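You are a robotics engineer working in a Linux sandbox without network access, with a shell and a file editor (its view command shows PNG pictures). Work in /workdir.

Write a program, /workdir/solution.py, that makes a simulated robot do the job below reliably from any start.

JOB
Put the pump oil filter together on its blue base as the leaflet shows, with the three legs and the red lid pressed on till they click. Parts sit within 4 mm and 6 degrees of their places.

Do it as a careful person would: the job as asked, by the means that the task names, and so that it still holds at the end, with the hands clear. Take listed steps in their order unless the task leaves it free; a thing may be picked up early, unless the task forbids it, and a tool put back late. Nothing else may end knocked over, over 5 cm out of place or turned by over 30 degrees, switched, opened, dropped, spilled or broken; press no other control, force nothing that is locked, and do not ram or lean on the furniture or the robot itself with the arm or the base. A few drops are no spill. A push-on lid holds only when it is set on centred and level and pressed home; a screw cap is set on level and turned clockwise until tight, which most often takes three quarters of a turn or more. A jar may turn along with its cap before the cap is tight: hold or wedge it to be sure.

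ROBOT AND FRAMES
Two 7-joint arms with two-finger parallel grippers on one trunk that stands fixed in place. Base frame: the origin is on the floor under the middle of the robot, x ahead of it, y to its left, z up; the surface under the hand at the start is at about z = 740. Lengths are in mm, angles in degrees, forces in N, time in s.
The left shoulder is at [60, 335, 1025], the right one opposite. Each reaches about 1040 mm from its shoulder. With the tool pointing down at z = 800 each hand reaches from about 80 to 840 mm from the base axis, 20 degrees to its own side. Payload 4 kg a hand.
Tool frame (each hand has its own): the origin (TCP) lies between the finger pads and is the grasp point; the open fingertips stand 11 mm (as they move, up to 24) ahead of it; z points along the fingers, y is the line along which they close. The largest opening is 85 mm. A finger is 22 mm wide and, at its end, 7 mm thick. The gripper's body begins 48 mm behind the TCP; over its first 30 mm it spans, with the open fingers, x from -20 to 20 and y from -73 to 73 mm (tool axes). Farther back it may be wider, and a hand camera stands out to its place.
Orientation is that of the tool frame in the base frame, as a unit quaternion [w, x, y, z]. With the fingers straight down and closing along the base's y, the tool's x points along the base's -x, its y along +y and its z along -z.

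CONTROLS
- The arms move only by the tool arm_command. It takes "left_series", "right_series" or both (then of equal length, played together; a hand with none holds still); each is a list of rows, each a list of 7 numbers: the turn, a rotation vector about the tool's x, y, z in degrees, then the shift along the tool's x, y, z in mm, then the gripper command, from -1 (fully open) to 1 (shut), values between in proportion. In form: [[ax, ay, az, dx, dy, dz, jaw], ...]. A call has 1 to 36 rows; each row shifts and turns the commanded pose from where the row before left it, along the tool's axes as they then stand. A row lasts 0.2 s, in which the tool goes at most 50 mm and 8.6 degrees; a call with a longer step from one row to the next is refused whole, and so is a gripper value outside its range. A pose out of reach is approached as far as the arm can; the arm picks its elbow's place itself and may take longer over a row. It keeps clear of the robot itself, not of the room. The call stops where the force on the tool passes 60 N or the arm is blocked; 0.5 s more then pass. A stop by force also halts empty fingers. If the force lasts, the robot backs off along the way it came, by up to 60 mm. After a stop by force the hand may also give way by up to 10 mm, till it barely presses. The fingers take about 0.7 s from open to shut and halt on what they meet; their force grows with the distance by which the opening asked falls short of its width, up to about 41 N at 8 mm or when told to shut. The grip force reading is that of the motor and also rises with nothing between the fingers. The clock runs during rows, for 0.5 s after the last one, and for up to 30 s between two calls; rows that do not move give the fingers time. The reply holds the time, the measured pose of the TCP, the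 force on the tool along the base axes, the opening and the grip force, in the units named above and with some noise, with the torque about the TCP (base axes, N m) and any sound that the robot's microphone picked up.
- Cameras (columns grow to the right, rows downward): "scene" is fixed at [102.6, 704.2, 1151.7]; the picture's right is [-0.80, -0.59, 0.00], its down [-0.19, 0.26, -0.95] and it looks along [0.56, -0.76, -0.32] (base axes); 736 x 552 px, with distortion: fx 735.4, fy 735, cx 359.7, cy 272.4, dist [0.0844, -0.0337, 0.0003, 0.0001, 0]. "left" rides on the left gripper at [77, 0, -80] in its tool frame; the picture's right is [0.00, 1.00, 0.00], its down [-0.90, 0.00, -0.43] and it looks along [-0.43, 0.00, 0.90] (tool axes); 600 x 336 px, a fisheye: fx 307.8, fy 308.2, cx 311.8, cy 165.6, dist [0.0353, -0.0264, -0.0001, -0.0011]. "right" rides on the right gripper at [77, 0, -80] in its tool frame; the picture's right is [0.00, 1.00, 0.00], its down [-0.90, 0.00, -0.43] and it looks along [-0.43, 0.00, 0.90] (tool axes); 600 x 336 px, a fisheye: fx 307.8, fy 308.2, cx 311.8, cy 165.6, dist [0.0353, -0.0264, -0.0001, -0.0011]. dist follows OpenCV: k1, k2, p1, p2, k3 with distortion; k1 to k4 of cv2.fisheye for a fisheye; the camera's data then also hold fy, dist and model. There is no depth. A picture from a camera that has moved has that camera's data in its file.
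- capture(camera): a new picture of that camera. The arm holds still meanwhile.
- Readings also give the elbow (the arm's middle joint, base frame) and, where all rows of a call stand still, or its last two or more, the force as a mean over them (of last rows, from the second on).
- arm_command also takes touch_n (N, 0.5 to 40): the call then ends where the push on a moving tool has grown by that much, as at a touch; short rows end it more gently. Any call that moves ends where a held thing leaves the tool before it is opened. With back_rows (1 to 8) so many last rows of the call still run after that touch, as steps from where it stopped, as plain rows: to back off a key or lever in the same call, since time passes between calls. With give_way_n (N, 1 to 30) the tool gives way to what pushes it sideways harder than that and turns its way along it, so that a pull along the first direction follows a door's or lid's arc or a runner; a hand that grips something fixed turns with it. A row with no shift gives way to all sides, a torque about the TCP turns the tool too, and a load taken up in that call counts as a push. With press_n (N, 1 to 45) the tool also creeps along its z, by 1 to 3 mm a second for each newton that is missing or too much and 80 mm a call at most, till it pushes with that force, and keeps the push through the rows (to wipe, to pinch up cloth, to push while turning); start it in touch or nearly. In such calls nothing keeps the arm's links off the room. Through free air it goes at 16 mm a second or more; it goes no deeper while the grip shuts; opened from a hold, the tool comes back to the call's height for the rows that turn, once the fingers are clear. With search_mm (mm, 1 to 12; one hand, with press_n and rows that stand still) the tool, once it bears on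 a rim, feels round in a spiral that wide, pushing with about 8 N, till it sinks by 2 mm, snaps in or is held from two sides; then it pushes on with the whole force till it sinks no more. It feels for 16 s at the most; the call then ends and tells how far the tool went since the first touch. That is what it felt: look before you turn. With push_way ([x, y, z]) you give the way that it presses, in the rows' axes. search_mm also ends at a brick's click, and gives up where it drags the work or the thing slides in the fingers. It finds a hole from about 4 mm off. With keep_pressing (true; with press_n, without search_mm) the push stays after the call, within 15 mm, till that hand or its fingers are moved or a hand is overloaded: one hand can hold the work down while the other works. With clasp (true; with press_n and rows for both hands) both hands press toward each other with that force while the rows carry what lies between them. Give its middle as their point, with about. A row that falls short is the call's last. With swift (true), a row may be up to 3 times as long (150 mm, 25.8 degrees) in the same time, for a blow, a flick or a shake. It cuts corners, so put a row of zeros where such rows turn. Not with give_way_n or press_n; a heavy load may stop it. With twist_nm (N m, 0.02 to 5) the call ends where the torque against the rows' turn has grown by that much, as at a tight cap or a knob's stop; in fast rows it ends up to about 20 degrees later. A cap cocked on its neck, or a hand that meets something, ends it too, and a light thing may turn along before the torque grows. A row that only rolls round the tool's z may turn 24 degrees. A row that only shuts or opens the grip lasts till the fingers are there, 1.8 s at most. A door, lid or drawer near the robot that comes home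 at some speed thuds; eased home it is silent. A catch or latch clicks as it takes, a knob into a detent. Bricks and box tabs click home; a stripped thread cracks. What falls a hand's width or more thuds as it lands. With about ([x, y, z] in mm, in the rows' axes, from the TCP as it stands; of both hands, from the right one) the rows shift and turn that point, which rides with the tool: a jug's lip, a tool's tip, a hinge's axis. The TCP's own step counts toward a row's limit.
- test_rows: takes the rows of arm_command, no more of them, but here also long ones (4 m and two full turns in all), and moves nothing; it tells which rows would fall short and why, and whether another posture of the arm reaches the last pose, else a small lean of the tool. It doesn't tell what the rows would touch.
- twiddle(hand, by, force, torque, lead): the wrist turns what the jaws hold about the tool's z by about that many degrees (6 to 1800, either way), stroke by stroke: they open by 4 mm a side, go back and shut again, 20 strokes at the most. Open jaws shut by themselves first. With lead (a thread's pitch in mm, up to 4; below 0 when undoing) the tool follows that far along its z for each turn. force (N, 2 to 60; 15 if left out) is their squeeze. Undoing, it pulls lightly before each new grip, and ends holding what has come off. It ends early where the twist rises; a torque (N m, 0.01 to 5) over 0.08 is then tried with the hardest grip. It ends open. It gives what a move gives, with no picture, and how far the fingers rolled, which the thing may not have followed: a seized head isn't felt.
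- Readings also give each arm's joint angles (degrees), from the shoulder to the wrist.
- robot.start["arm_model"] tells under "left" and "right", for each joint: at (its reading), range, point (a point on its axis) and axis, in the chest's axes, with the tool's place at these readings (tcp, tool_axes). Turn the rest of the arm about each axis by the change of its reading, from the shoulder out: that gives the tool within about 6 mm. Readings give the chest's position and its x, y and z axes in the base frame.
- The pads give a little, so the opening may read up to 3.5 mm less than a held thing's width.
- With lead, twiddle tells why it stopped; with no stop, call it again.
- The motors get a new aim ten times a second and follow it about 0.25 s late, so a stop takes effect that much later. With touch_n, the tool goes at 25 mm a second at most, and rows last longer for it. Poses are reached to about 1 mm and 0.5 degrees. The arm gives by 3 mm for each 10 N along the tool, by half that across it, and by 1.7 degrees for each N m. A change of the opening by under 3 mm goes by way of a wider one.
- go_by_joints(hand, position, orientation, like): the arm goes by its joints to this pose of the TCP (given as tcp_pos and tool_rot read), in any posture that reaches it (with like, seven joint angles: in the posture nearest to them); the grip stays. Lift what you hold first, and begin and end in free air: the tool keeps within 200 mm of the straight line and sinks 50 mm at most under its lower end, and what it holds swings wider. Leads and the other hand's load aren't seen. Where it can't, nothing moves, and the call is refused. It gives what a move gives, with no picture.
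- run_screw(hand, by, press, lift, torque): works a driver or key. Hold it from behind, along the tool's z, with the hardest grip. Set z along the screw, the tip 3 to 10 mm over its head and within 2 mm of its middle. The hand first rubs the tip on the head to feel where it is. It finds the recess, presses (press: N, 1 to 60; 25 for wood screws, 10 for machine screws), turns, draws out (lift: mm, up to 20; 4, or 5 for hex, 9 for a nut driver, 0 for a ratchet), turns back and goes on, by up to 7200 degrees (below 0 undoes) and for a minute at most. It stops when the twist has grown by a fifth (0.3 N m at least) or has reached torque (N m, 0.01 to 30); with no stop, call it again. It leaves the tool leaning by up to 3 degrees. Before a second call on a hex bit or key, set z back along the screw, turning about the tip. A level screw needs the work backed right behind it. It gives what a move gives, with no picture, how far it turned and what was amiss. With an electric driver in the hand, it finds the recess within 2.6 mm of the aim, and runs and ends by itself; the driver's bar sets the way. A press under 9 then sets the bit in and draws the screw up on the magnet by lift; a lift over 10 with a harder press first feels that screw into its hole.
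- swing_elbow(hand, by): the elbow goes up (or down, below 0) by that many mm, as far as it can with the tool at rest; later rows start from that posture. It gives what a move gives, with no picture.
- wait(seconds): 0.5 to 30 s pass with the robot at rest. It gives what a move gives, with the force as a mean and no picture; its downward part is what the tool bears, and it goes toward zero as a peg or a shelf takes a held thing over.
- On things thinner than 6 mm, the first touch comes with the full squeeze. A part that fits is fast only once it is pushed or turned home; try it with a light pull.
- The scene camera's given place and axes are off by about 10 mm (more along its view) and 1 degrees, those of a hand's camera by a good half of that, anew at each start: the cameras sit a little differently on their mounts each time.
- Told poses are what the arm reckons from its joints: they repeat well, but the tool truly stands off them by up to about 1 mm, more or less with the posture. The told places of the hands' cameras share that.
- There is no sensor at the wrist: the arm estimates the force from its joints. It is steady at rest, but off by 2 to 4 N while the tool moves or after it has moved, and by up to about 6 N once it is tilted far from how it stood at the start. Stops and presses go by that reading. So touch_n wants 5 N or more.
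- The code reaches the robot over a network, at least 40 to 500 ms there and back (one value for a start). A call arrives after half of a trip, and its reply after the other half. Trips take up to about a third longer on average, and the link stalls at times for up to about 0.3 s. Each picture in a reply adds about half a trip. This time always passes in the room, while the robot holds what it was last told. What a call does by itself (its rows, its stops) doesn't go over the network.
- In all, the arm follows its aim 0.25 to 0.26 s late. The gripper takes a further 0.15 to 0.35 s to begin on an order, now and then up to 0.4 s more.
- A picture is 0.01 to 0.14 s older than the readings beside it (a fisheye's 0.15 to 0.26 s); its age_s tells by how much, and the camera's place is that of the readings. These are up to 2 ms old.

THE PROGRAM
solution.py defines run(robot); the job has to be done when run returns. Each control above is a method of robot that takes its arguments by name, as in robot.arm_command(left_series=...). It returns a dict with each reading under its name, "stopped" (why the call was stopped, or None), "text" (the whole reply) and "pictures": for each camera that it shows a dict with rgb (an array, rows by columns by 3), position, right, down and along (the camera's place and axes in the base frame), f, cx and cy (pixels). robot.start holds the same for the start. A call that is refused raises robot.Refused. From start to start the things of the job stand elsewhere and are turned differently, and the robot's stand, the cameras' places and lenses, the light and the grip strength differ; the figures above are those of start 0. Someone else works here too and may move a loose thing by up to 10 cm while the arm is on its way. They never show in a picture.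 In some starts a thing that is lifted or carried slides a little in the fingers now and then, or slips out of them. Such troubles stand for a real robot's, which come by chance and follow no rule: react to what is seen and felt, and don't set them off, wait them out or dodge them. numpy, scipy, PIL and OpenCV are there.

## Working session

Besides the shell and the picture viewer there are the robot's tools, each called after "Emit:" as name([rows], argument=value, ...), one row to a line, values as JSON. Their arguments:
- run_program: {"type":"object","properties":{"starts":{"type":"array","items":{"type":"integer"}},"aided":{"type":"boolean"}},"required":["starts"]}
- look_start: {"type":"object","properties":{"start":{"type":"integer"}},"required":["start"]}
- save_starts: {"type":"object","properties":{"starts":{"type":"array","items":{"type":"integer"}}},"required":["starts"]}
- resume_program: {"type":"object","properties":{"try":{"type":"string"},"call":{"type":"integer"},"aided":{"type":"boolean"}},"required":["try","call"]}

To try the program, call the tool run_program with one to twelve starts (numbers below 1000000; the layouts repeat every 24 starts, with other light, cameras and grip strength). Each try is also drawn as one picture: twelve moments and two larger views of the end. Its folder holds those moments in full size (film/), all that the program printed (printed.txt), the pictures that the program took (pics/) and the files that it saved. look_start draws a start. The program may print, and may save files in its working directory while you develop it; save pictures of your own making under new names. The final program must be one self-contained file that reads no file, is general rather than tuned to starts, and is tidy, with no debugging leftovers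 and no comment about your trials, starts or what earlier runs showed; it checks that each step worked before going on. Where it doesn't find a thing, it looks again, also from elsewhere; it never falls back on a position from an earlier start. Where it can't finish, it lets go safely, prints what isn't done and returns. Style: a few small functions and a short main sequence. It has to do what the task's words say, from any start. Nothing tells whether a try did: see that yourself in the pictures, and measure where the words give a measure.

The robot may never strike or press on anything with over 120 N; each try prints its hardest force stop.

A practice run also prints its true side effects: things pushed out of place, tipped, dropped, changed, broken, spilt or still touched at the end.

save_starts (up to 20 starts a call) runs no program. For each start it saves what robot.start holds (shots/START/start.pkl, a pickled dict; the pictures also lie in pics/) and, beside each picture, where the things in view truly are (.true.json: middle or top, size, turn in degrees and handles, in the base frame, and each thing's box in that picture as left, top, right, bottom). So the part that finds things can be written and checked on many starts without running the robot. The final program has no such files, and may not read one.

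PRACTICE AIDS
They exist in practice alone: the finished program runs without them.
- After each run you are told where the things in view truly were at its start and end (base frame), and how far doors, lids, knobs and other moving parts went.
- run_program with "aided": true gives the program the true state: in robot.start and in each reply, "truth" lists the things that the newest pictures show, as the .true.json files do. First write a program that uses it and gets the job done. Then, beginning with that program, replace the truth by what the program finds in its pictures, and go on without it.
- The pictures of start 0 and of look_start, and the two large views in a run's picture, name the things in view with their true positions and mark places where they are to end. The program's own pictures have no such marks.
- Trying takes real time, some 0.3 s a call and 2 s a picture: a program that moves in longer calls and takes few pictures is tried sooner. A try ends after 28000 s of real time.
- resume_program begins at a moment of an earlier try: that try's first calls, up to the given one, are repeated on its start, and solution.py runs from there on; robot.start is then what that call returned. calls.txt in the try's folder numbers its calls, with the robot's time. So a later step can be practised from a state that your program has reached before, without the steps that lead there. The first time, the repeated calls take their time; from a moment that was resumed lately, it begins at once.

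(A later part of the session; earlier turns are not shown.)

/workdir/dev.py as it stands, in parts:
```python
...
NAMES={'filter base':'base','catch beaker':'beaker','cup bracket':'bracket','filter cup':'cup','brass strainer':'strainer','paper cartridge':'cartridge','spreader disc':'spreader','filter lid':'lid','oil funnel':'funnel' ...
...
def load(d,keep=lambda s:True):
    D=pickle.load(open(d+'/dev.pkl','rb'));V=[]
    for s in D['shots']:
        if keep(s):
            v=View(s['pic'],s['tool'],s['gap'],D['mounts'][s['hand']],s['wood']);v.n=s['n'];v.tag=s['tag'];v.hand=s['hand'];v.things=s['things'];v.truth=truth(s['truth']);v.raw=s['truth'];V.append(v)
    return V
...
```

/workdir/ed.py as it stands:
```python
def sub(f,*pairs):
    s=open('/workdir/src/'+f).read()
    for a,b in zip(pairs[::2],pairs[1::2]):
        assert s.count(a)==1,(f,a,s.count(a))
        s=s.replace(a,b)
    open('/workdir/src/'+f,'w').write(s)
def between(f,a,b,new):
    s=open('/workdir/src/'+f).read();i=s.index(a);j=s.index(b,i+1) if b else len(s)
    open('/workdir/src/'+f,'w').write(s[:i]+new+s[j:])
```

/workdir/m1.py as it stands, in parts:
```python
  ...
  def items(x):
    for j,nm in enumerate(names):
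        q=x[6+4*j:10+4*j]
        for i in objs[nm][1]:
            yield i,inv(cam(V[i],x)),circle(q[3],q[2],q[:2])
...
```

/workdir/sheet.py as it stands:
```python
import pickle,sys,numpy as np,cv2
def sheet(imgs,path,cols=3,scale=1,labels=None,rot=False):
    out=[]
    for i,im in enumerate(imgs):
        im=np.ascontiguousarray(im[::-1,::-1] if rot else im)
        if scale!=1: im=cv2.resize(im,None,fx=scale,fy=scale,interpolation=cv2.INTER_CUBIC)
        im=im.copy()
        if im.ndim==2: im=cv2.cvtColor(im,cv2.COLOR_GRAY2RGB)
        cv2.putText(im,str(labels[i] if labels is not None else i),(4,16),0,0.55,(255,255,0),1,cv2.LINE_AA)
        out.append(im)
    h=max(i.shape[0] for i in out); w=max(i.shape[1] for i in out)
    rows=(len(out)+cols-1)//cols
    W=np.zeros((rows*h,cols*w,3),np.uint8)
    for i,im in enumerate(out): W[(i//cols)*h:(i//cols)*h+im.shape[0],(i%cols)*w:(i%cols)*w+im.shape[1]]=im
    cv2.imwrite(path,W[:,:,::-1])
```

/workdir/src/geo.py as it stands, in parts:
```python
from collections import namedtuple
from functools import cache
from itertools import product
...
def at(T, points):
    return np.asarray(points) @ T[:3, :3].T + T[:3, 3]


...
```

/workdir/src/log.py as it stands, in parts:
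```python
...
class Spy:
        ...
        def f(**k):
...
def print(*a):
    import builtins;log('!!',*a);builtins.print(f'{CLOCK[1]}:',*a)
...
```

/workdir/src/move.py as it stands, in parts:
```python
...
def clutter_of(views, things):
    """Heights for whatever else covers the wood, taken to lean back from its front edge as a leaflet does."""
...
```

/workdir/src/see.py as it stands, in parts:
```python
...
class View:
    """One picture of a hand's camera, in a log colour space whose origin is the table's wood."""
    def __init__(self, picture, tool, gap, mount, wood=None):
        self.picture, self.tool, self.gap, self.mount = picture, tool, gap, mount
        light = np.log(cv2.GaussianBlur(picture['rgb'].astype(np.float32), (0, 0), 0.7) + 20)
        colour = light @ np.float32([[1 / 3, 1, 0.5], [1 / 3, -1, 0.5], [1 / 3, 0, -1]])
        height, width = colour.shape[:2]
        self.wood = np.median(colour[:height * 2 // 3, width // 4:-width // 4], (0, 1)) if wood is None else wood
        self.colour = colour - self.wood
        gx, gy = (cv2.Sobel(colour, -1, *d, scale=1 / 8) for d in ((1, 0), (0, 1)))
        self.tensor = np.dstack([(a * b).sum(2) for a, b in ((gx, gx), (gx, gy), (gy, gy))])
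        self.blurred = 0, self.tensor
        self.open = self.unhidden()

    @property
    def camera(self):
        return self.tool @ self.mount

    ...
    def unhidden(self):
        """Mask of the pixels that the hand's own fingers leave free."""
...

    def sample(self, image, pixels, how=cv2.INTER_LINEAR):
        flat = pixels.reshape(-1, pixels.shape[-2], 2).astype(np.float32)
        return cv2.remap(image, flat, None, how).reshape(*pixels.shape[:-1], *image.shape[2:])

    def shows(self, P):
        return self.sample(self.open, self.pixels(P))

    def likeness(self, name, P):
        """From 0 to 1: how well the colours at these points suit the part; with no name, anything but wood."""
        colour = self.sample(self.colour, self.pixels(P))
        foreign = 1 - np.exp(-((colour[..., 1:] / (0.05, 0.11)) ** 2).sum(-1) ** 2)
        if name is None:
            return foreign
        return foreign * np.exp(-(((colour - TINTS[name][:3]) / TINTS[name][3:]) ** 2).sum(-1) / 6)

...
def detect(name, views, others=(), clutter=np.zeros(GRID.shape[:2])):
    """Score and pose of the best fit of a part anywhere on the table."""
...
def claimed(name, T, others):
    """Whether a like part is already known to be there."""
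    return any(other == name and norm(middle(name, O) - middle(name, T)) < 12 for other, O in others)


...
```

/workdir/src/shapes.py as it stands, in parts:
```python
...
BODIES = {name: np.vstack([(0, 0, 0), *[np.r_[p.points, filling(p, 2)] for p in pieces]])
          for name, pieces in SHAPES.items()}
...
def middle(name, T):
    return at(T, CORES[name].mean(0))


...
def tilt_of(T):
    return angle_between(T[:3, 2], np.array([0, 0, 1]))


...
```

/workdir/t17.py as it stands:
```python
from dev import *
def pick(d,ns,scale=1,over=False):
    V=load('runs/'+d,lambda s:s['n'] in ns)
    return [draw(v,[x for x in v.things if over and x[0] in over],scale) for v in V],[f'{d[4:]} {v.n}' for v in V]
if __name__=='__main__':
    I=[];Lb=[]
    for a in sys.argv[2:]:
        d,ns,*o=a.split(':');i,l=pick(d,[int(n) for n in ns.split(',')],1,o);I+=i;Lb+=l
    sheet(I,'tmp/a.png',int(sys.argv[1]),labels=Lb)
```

View /workdir/tmp/a.png

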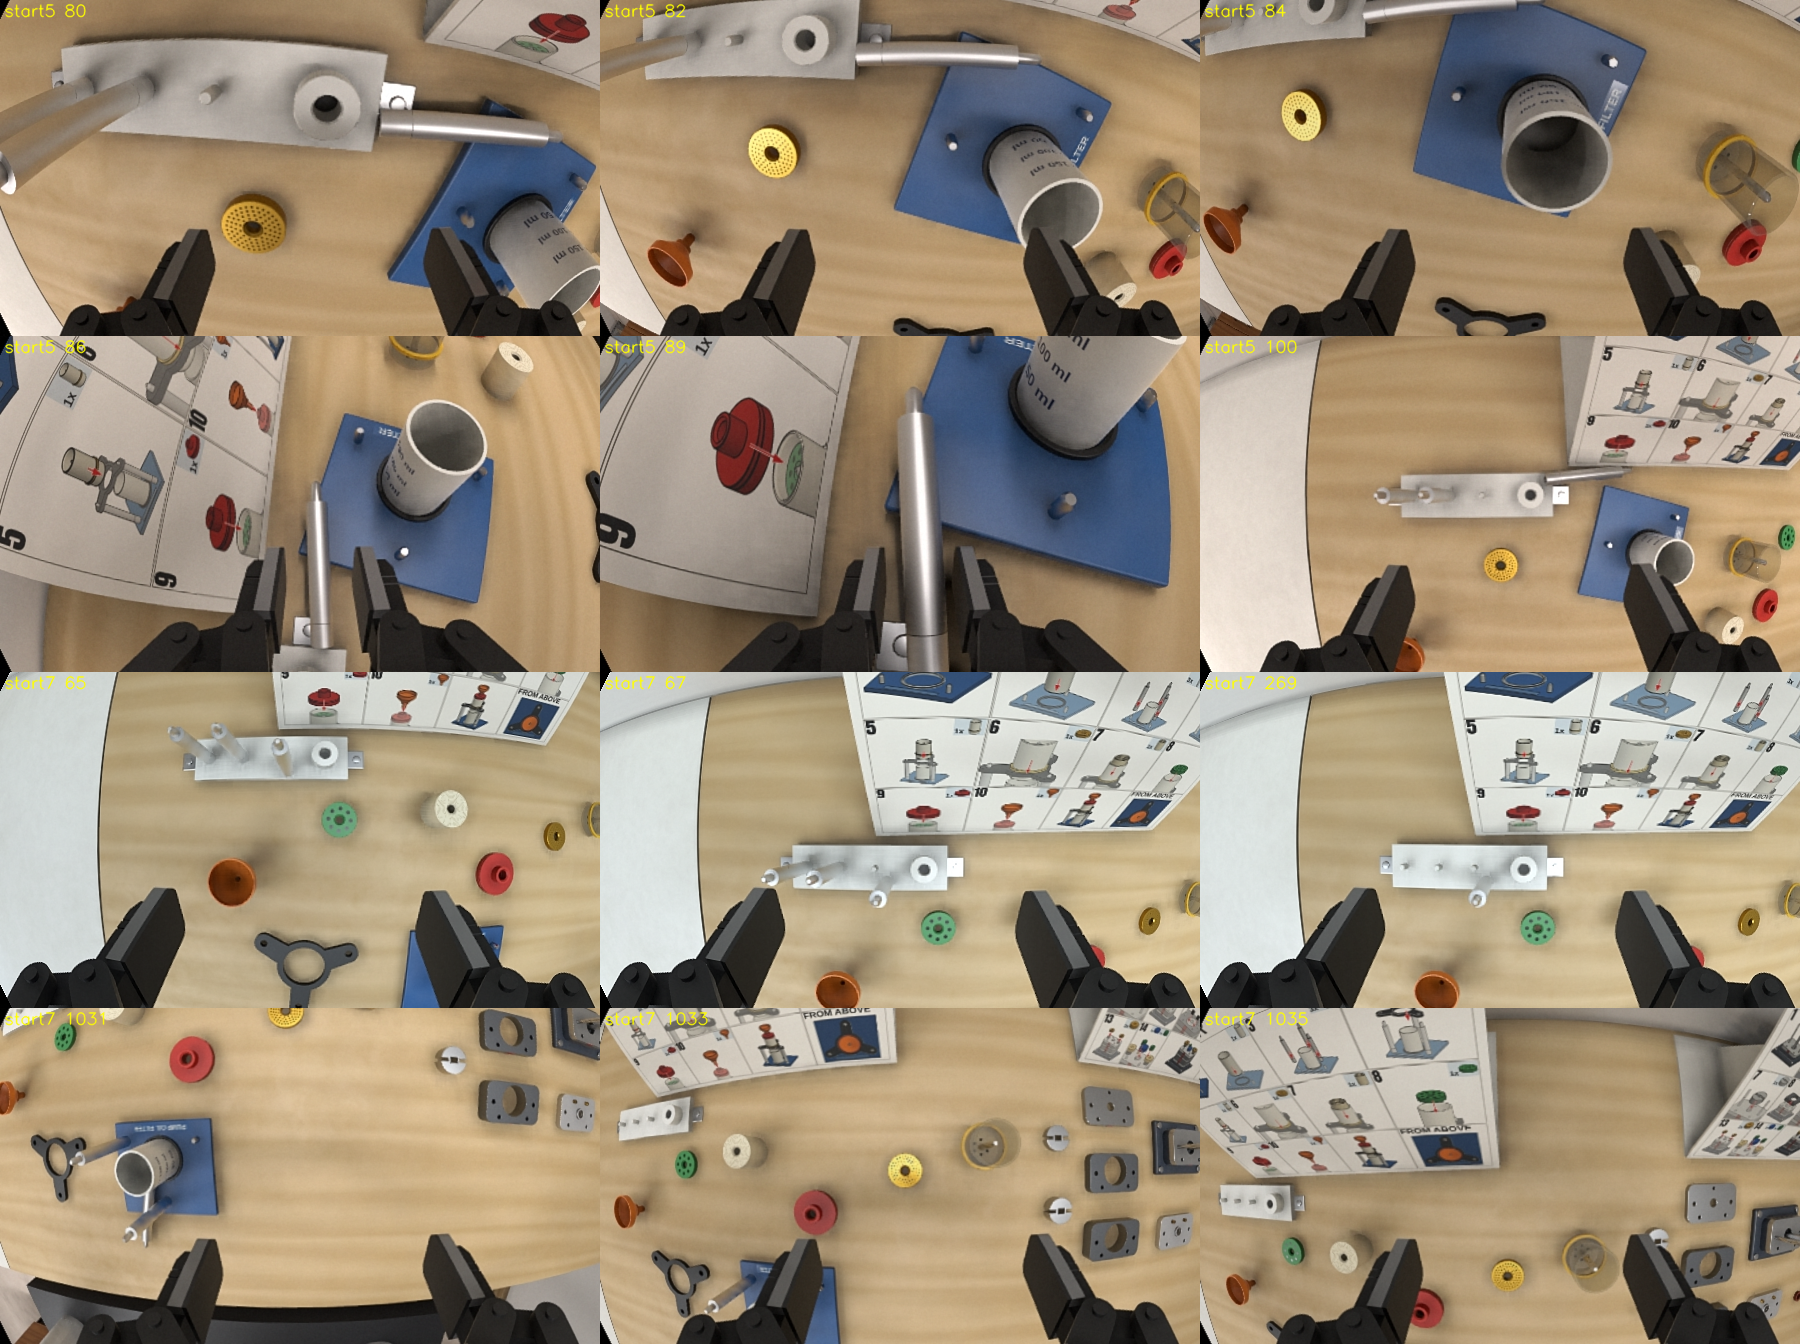

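```bash
cd /workdir && export OMP_NUM_THREADS=1 && ./F 016_start6 38 135 beaker | cut -c1-125; ./F 016_start6 262 352 cup | cut -c1-125; grep -B2 -A1 "STOP" runs/016_start6/log.txt | grep -B2 -A1 "60 N\|force" | sed -E 's/ +/ /g' | cut -c1-220
```

```text
44 !! the beaker slipped out
58 recheck 0.05 beaker@[666.4 392.1 740. ] t0.0 ERR[-29.6 281.1 5. ] t43 moved [ 2.2 -3.1 -0. ]
58 detect 0.79 beaker@[720.4 119.8 814.5] t137.3 ERR[-0.6 -0.2 3.2] t43
66 settle 0.81 beaker@[720.2 120.4 814.5] t137.3 ERR[-0.7 0.2 3.2] t43
66 settle 0.25 beaker@[688.9 109.8 814.5] t137.3 ERR[17.9 7.6 3.2] t43
66 settle 0.29 beaker@[715.3 117.4 740. ] t0.0 ERR[19.3 6.4 5. ] t43
66 CLOSER beaker@[720.2 120.4 814.5] t137.3 ERR[-0.7 0.2 3.2] t43
66 == PLAN beaker left grasp [-12.9 0. 57. ] lean 25 head -160 to [489.5 303.7 767.7] t90
68 recheck 0.61 beaker@[721.9 119.8 814.5] t137.3 ERR[ 0.9 -0.1 3.2] t43 moved [ 1.8 -0.6 0. ]
71 recheck 0.58 beaker@[723.1 120. 814.5] t137.3 ERR[2. 0.4 3.2] t43 moved [ 1.2 0.2 -0. ]
74 in_fingers 0.57 beaker@[489.6 303.5 800.3] t90.3 ERR[-0.8 1.6 2.3] t90 moved [ 0.1 -0.1 0. ]
76 lower True off [ 0.2 -0.9 -2.4] beaker@[489.5 303.7 767.7] t90.0 ERR[ -0.9 1.8 -30. ] t90
84 settle 0.79 beaker@[486.9 300.7 767.7] t90.0 ERR[-1. 0.1 6. ] t90
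84 settle 0.79 beaker@[527. 233.7 767.7] t90.0 ERR[-1.1 0.3 6. ] t90
84 settle 0.17 beaker@[519.3 267.7 740. ] t0.0 ERR[11.3 0.7 6. ] t90
84 CLOSER beaker@[486.9 300.7 767.7] t90.0 ERR[-1. 0.1 6. ] t90
84 == PLAN beaker left grasp [-10.4 0. 69.5] lean 42 head -59 to [504.4 278.3 740. ] t0
86 recheck 0.63 beaker@[486.5 303.3 767.7] t90.0 ERR[-1.3 2.7 6. ] t90 moved [-0.4 2.5 0. ]
89 recheck 0.29 beaker@[486.6 301.8 767.7] t90.0 ERR[-1. 1.4 6. ] t90 moved [ 0.1 -1.4 0. ]
91 !! the beaker is not where it was
105 recheck 0.77 beaker@[487.6 301.3 767.7] t90.0 ERR[-0.6 0.5 6. ] t90 moved [ 1. -0.6 -0. ]
113 settle 0.78 beaker@[486.9 300.7 767.7] t90.0 ERR[-1. 0.1 6. ] t90
113 settle 0.80 beaker@[527.1 233.5 767.7] t90.0 ERR[-1. 0.1 6. ] t90
113 settle 0.17 beaker@[512.6 267. 740. ] t0.0 ERR[4.6 0. 6. ] t90
113 CLOSER beaker@[527.1 233.5 767.7] t90.0 ERR[-1. 0.1 6. ] t90
113 == PLAN beaker left grasp [10.4 0. 69.5] lean 42 head -59 to [480.4 262.3 740. ] t0
115 recheck 0.78 beaker@[527.3 235. 767.7] t90.0 ERR[-0.9 1.5 6. ] t90 moved [ 0.2 1.5 -0. ]
118 recheck 0.66 beaker@[527.3 235. 767.7] t90.0 ERR[-0.8 1.5 6. ] t90 moved [ 0. -0. -0.]
121 in_fingers 0.68 beaker@[477.5 265. 773.5] t3.3 ERR[-0.9 0.4 0.9] t0 moved [-2.4 2.3 1. ]
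123 in_fingers 0.66 beaker@[480.9 263. 771.6] t0.2 ERR[-0.2 0.9 4.5] t3 moved [-0. 0. 0.]
126 in_fingers 0.68 beaker@[480.4 262.3 743.6] t0.4 ERR[-0.5 0. 3.4] t3 moved [ 0.1 -0.1 -0.1]
126 lower True off [ 0.1 -0.1 3.6] beaker@[480.4 262.3 740. ] t0.0 ERR[-0.6 0.3 0. ] t3
128 == PLAN beaker left grasp [-2.8 0. 73.3] lean 8 head -15 seat
133 recheck 0.87 beaker@[480. 261.1 740. ] t0.0 ERR[-2. 0.1 0. ] t0 moved [-0.4 -0.5 0. ]
263 !! DROP row 16 of 24 [655.4 -87.7 985.3]
270 INSPECT None False False None off False
270 !! the cup slipped out
286 detect 0.48 cup@[730.4 128.5 826. ] t180.0 ERR[ 96.4 320.5 12. ] t93
306 detect 0.55 cup@[731. 129.4 836. ] t180.0 ERR[ 97. 321.4 22. ] t93
314 settle 0.49 cup@[731.3 129.4 836. ] t180.0 ERR[ 97.3 321.4 22. ] t93
314 settle 0.48 cup@[731.4 129.2 836. ] t180.0 ERR[ 97.4 321.2 22. ] t93
314 settle 0.26 cup@[732.8 130.1 740. ] t0.0 ERR[ 98.8 322.1 12. ] t93
314 CLOSER cup@[731.3 129.4 836. ] t180.0 ERR[ 97.3 321.4 22. ] t93
314 == PLAN cup right grasp [-11.1 0. 58. ] lean 52 head 166 to [ 517.3 -301.3 771.5] t93
318 recheck 0.26 cup@[730.4 128.4 836. ] t180.0 ERR[ 96.4 320.4 22. ] t93 moved [-0.9 -1.1 0. ]
320 !! the cup is not where it was
336 recheck 0.53 cup@[731. 129.6 836. ] t180.0 ERR[ 97. 321.6 22. ] t93 moved [ 0.6 1.2 -0. ]
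336 detect 0.48 cup@[731.7 128.5 826. ] t180.0 ERR[ 97.7 320.5 12. ] t93
344 settle 0.46 cup@[731.2 129.3 836. ] t180.0 ERR[ 97.2 321.3 22. ] t93
344 settle 0.49 cup@[731.3 129.3 836. ] t180.0 ERR[ 97.3 321.3 22. ] t93
344 settle 0.25 cup@[732.8 129.6 740. ] t0.0 ERR[ 98.8 321.6 12. ] t93
344 CLOSER cup@[731.3 129.3 836. ] t180.0 ERR[ 97.3 321.3 22. ] t93
344 == PLAN cup right grasp [-11.1 0. 58. ] lean 52 head 166 to [ 515.3 -301.3 771.5] t93
348 recheck 0.24 cup@[730.1 128.3 836. ] t180.0 ERR[ 96.1 320.3 22. ] t93 moved [-1.1 -1. 0. ]
350 !! the cup is not where it was
182 394.1 l bring.travel 3 [661.9 104.1 866.2] F [-0.6 1.9 7.5] gap 14.0 q [ 13 50 -19 66 21 59 -30] 
183 394.1 recheck 0.88 base@[663.3 -58.2 740. ] t0.0 ERR[-0.9 -1.5 -0. ] t0 moved [-0.4 -1.4 -0. ]
184 396.1 l bring.travel 23 [653.4 76.5 870.6] F [-2.2 -0.9 3.1] gap 7.6 q [ 16 50 -18 66 21 59 -32] STOP stopped in row 5 (left hand): the force on the tool passed its limit a 
186 397.6 l shift.grip 1 [653.4 77.3 867.5] F [-0.8 0.5 1.2] gap 27.6 q [ 16 50 -18 66 21 59 -32] 
```

```bash
cd /workdir && export OMP_NUM_THREADS=1 && ./L 016_start6 172 188 a | sed -E 's/q \[[^]]*\]//' | cut -c1-150; python t17.py 3 016_start6:80,82,84,86,89,181,183,280,282,284 016_start7:258,261,263:leg
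```

```text
173 l inspect.look_from 5 [690.1 91.1 970.5] F [-1.1 0. 0.8] gap 28.4  
174 INSPECT None True True leg@[684.7 1.4 753. ] t0.1 ERR[-0.4 0.4 2. ] t0 off [ 0.2 -0.3 2. ]
174 == PLAN leg left grasp [-3.3 0. 89.3] lean 8 head 3 seat
175 l take.travel 9 [725.7 280.6 941.9] F [-0.7 -0.7 0.3] gap 28.4  
177 l shift.take 4 [726.9 280. 886.8] F [-1.4 0.2 0.7] gap 28.4  
178 l shift.take 13 {'touch_n': 8} [726.8 281.3 841. ] F [-1.7 -0.7 0.7] gap 28.4  
180 l take.grip 1 [726.8 281.3 841.3] F [-1.8 -0.2 -0.4] gap 16.0  
181 l bring.travel 16 [660.1 102.2 860.9] F [-0.7 -0.7 1. ] gap 23.6  
181 !! DROP row 14 of 37 [660.1 102.2 860.9]
182 l bring.travel 3 [661.9 104.1 866.2] F [-0.6 1.9 7.5] gap 14.0  
183 recheck 0.88 base@[663.3 -58.2 740. ] t0.0 ERR[-0.9 -1.5 -0. ] t0 moved [-0.4 -1.4 -0. ]
184 l bring.travel 23 [653.4 76.5 870.6] F [-2.2 -0.9 3.1] gap 7.6  STOP stopped in row 5 (left hand): the force on the tool passed its limit a
186 l shift.grip 1 [653.4 77.3 867.5] F [-0.8 0.5 1.2] gap 27.6  
187 l shift.rise 6 [653.3 77.4 938. ] F [-1.1 0.5 -0.3] gap 27.6  
187 !! the leg slipped out
188 l overview.look_from 11 [ 469.6 219.8 1039.3] F [-0.8 -0.3 -0.2] gap 85.2  
```

View /workdir/tmp/a.png

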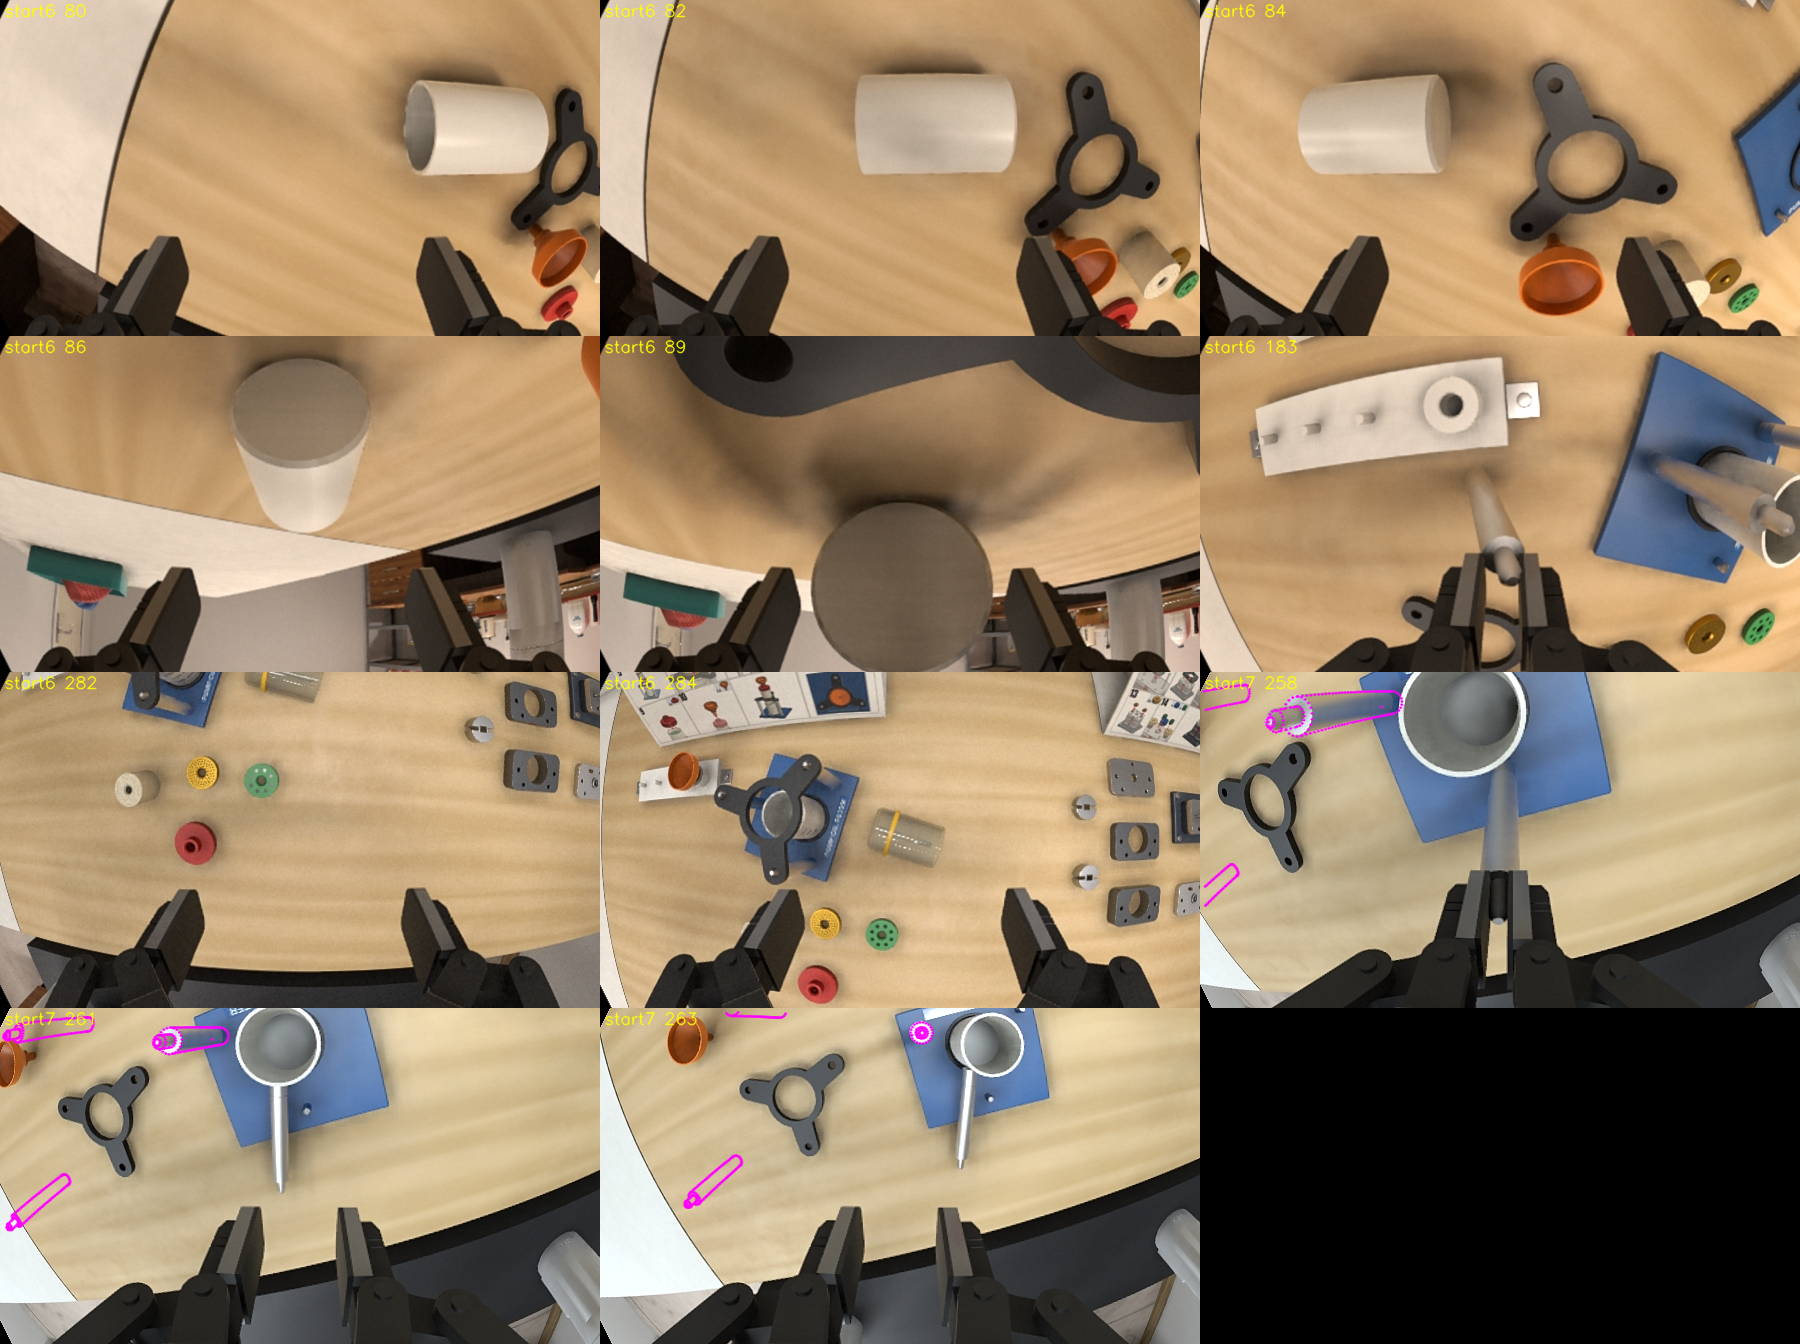

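```bash
cd /workdir && export OMP_NUM_THREADS=1 && cat > mkbench.py <<'E'
from dev import *
import os
cases=[]
for d in sorted(sum([glob.glob(f'runs/{r}_start*') for r in sys.argv[2:]],[])):
    D=pickle.load(open(d+'/dev.pkl','rb'));S=D['shots']
    groups=[];last=-9
    for s in S:
        if 'overview' in s['tag'] and s['n']>int(sys.argv[1]):
            if s['n']-last>7: groups.append([])
            groups[-1].append(s);last=s['n']
    first=[s for s in S if 'overview' in s['tag'] and s['n']<=int(sys.argv[1])]
    seen=set()
    for g in groups:
        tr={}
        for s in g:
            for t in s['truth']:
                if t['name'] in NAMES: tr[(NAMES[t['name']],*np.round(np.array(t['centre'])/6))]=t
        things=g[0]['things']
        def cen(n,T):
            P=at(T,BODIES[n]);return (P.min(0)+P.max(0))/2
        ok=[(n,T) for n,T in things if n in('rack','base') or any(k[0]==n and norm(cen(n,T)-t['centre'])<(25 if n in('bracket','funnel') else 7) for k,t in tr.items()) or not any(k[0]==n for k in tr)]
        for k,t in tr.items():
            n=k[0]
            if n!='base' and not any(m==n and norm(cen(n,T)-t['centre'])<(25 if n in('bracket','funnel') else 7) for m,T in ok) and k not in seen:
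                seen.add(k);cases.append(dict(d=d,n=g[0]['n'],name=n,t=t,others=ok,shots=g,first=first,mounts=D['mounts']))
                print(len(cases)-1,d[5:],g[0]['n'],len(g),n,t['centre'],t['tilt'])
pickle.dump(cases,open('tmp/lost.pkl','wb'))
E
python mkbench.py 32 014 015 016; ls -la tmp/lost.pkl
```

```text
0 014_start11 126 6 cup [714.0, -177.0, 783.0] 0
1 014_start12 40 6 beaker [822.0, 477.0, 779.0] 0
2 014_start12 122 6 leg [622.0, -73.0, 748.0] 90
3 014_start13 160 6 cartridge [499.0, -2.0, 766.0] 0
4 014_start13 180 6 cartridge [430.0, 29.0, 766.0] 0
5 014_start16 105 6 bracket [413.0, 83.0, 744.0] 0
6 014_start17 100 6 leg [722.0, 67.0, 753.0] 97
7 014_start17 177 6 leg [737.0, 77.0, 751.0] 91
8 014_start18 198 6 spreader [698.0, -162.0, 745.0] 0
9 014_start5 51 6 beaker [707.0, 45.0, 795.0] 0
10 014_start5 51 6 bracket [445.0, 60.0, 744.0] 0
11 014_start5 151 6 cup [754.0, -197.0, 783.0] 0
12 014_start6 139 6 cup [603.0, -155.0, 783.0] 0
13 014_start7 133 6 cup [558.0, -150.0, 783.0] 0
14 014_start7 240 6 funnel [518.0, 147.0, 768.0] 0
15 015_start0 234 6 funnel [677.0, 125.0, 757.0] 63
16 015_start12 183 6 cartridge [513.0, -96.0, 766.0] 0
17 015_start17 47 6 beaker [779.0, 377.0, 768.0] 90
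18 015_start17 243 6 cartridge [534.0, -117.0, 766.0] 0
19 015_start2 136 6 cup [504.0, -201.0, 783.0] 0
20 015_start20 106 6 bracket [418.0, 70.0, 744.0] 0
21 015_start21 186 6 lid [595.0, -74.0, 754.0] 0
22 016_start11 47 6 beaker [551.0, -24.0, 779.0] 0
23 016_start11 120 6 leg [683.0, 245.0, 748.0] 90
24 016_start11 285 6 bracket [571.0, 256.0, 744.0] 0
25 016_start14 64 6 leg [770.0, 86.0, 748.0] 90
26 016_start4 64 6 leg [692.0, -55.0, 748.0] 90
27 016_start4 95 6 leg [695.0, -54.0, 748.0] 90
28 016_start4 138 6 leg [610.0, 134.0, 752.0] 95
29 016_start4 216 6 leg [580.0, 287.0, 748.0] 90
30 016_start4 336 6 strainer [445.0, -438.0, 745.0] 0
31 016_start4 380 6 cartridge [512.0, -145.0, 766.0] 0
32 016_start5 64 6 bracket [445.0, 60.0, 744.0] 0
33 016_start5 64 6 leg [777.0, 89.0, 758.0] 82
34 016_start5 96 14 leg [807.0, 101.0, 753.0] 97
35 016_start6 46 6 beaker [696.0, 111.0, 786.0] 43
36 016_start6 189 6 leg [679.0, 73.0, 801.0] 0
37 016_start6 274 14 cup [634.0, -192.0, 769.0] 93
38 016_start7 63 34 leg [713.0, 226.0, 813.0] 0
39 016_start7 265 140 leg [371.0, 23.0, 759.0] 95
40 016_start8 97 6 bracket [401.0, 122.0, 744.0] 0
41 016_start8 97 6 leg [715.0, 136.0, 748.0] 90
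42 016_start8 191 6 bracket [555.0, 68.0, 765.0] 153
43 016_start9 47 6 beaker [676.0, -2.0, 768.0] 90
44 016_start9 47 6 funnel [656.0, 88.0, 757.0] 62
45 016_start9 162 6 leg [654.0, -22.0, 801.0] 0
-rw-r--r-- 1 agent agent 346132856 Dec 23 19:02 tmp/lost.pkl
```

```bash
cd /workdir && export OMP_NUM_THREADS=1 && cat > e.py <<'E'
from ed import *
sub('geo.py','from functools import cache','from copy import copy\nfrom functools import cache')
sub('see.py',
'''        self.open = self.unhidden()

''','''        self.open, self.fresh, self.before = self.unhidden(), np.ones((height, width), np.float32), None

''',
'''    def sample(self, image''','''    def without(self, things):
        """This view with the things blanked out."""
        view, mask = copy(self), np.ones_like(self.open)
        for name, T in things:
            x, y = np.round(self.pixels(at(T, BODIES[name]))).astype(int).T
            mask[np.clip(y, 0, mask.shape[0] - 1), np.clip(x, 0, mask.shape[1] - 1)] = 0
        view.open = self.open * cv2.erode(cv2.morphologyEx(mask, cv2.MORPH_OPEN, np.ones((9, 9))), np.ones((3, 3)))
        return view

    def news(self):
        """This view with only those colours and edges left that the first picture from this place didn't have."""
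        view, pixels = copy(self), np.indices(self.open.shape)[::-1].transpose(1, 2, 0)
        slope = (pixels - (self.picture['cx'], self.picture['cy'])) / self.picture['f']
        angle = norm(slope, axis=2, keepdims=True)
        P = at(self.camera, 400 * np.dstack([slope * np.sinc(angle / np.pi), np.cos(angle)]))
        old = self.sample(self.before.colour, pixels + self.before.pixels(P) - self.pixels(P))
        change = norm(cv2.GaussianBlur(self.colour - old, (0, 0), 1) / np.float32([0.12, 0.04, 0.07]), axis=2)
        view.fresh = cv2.dilate(np.clip(2 * change - 1, 0, 1), np.ones((5, 5)))
        view.tensor = self.tensor * view.fresh[..., None] ** 2
        view.blurred = 0, view.tensor
        return view

    def sample(self, image''',
'''        colour = self.sample(self.colour, self.pixels(P))
        foreign = 1 - np.exp(-((colour[..., 1:] / (0.05, 0.11)) ** 2).sum(-1) ** 2)
''','''        colour, fresh = (self.sample(image, self.pixels(P)) for image in (self.colour, self.fresh))
        foreign = fresh * (1 - np.exp(-((colour[..., 1:] / (0.05, 0.11)) ** 2).sum(-1) ** 2))
''',
'norm(middle(name, O) - middle(name, T)) < 12','norm((middle(name, O) - middle(name, T))[:2]) < 12')
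E
python e.py; cat > lost.py <<'E'
from dev import *
C=pickle.load(open('tmp/lost.pkl','rb'))
def mk(c,S): 
    V=[View(s['pic'],s['tool'],s['gap'],c['mounts'][s['hand']],s['wood']) for s in S]
    for v,s in zip(V,S): v.hand=s['hand'];v.n=s['n']
    return V
def views(c):
    F=mk(c,c['first']);V=mk(c,c['shots'][:6])
    for v in V: v.before=min(F,key=lambda f:norm(f.tool-v.tool))
    cl=clutter_of(F,c['shots'][0]['things'])
    return V,cl
def err(n,T,t):
    if T is None: return 'None'
    P=at(T,BODIES[n]);return f"{norm((P.min(0)+P.max(0))/2-t['centre']):4.0f} t{tilt_of(T):3.0f}"
if __name__=='__main__':
  for i in map(int,sys.argv[1:]):
    c=C[i];V,cl=views(c);n=c['name'];o=c['others']
    moved=[(m,T) for m,T in o if m not in('base','rack')]
    N=[v.news().without(moved) for v in V]
    t0=time.time();b=detect(n,N,o,cl);t1=time.time()
    a=detect(n,V,o,cl) if 'OLD' in __import__('os').environ else (0,None)
    print(i,c['d'][5:],n,c['t']['tilt'],f'old {a[0]:.2f}',err(n,a[1],c['t']),f'| new {b[0]:.2f}',err(n,b[1],c['t']),f'{t1-t0:.0f}s',flush=True)
E
cat > t18.py <<'E'
from lost import *
ims=[]
for i in map(int,sys.argv[1:]):
    c=C[i];V,cl=views(c);moved=[(m,T) for m,T in c['others'] if m not in('base','rack')]
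    V=sorted(V,key=lambda v:-v.shows(np.array([c['t']['centre']]))[0]+norm(v.camera[:3,3]-c['t']['centre'])/1000)[:3]
    for v in V:
        w=v.news().without(moved);im=(v.picture['rgb']*(0.3+0.7*w.fresh*w.open)[...,None]).astype(np.uint8);ims.append(im)
sheet(ims,'tmp/a.png',3)
E
python t18.py 34 37 38 39 45
```

```text
(no output)
```

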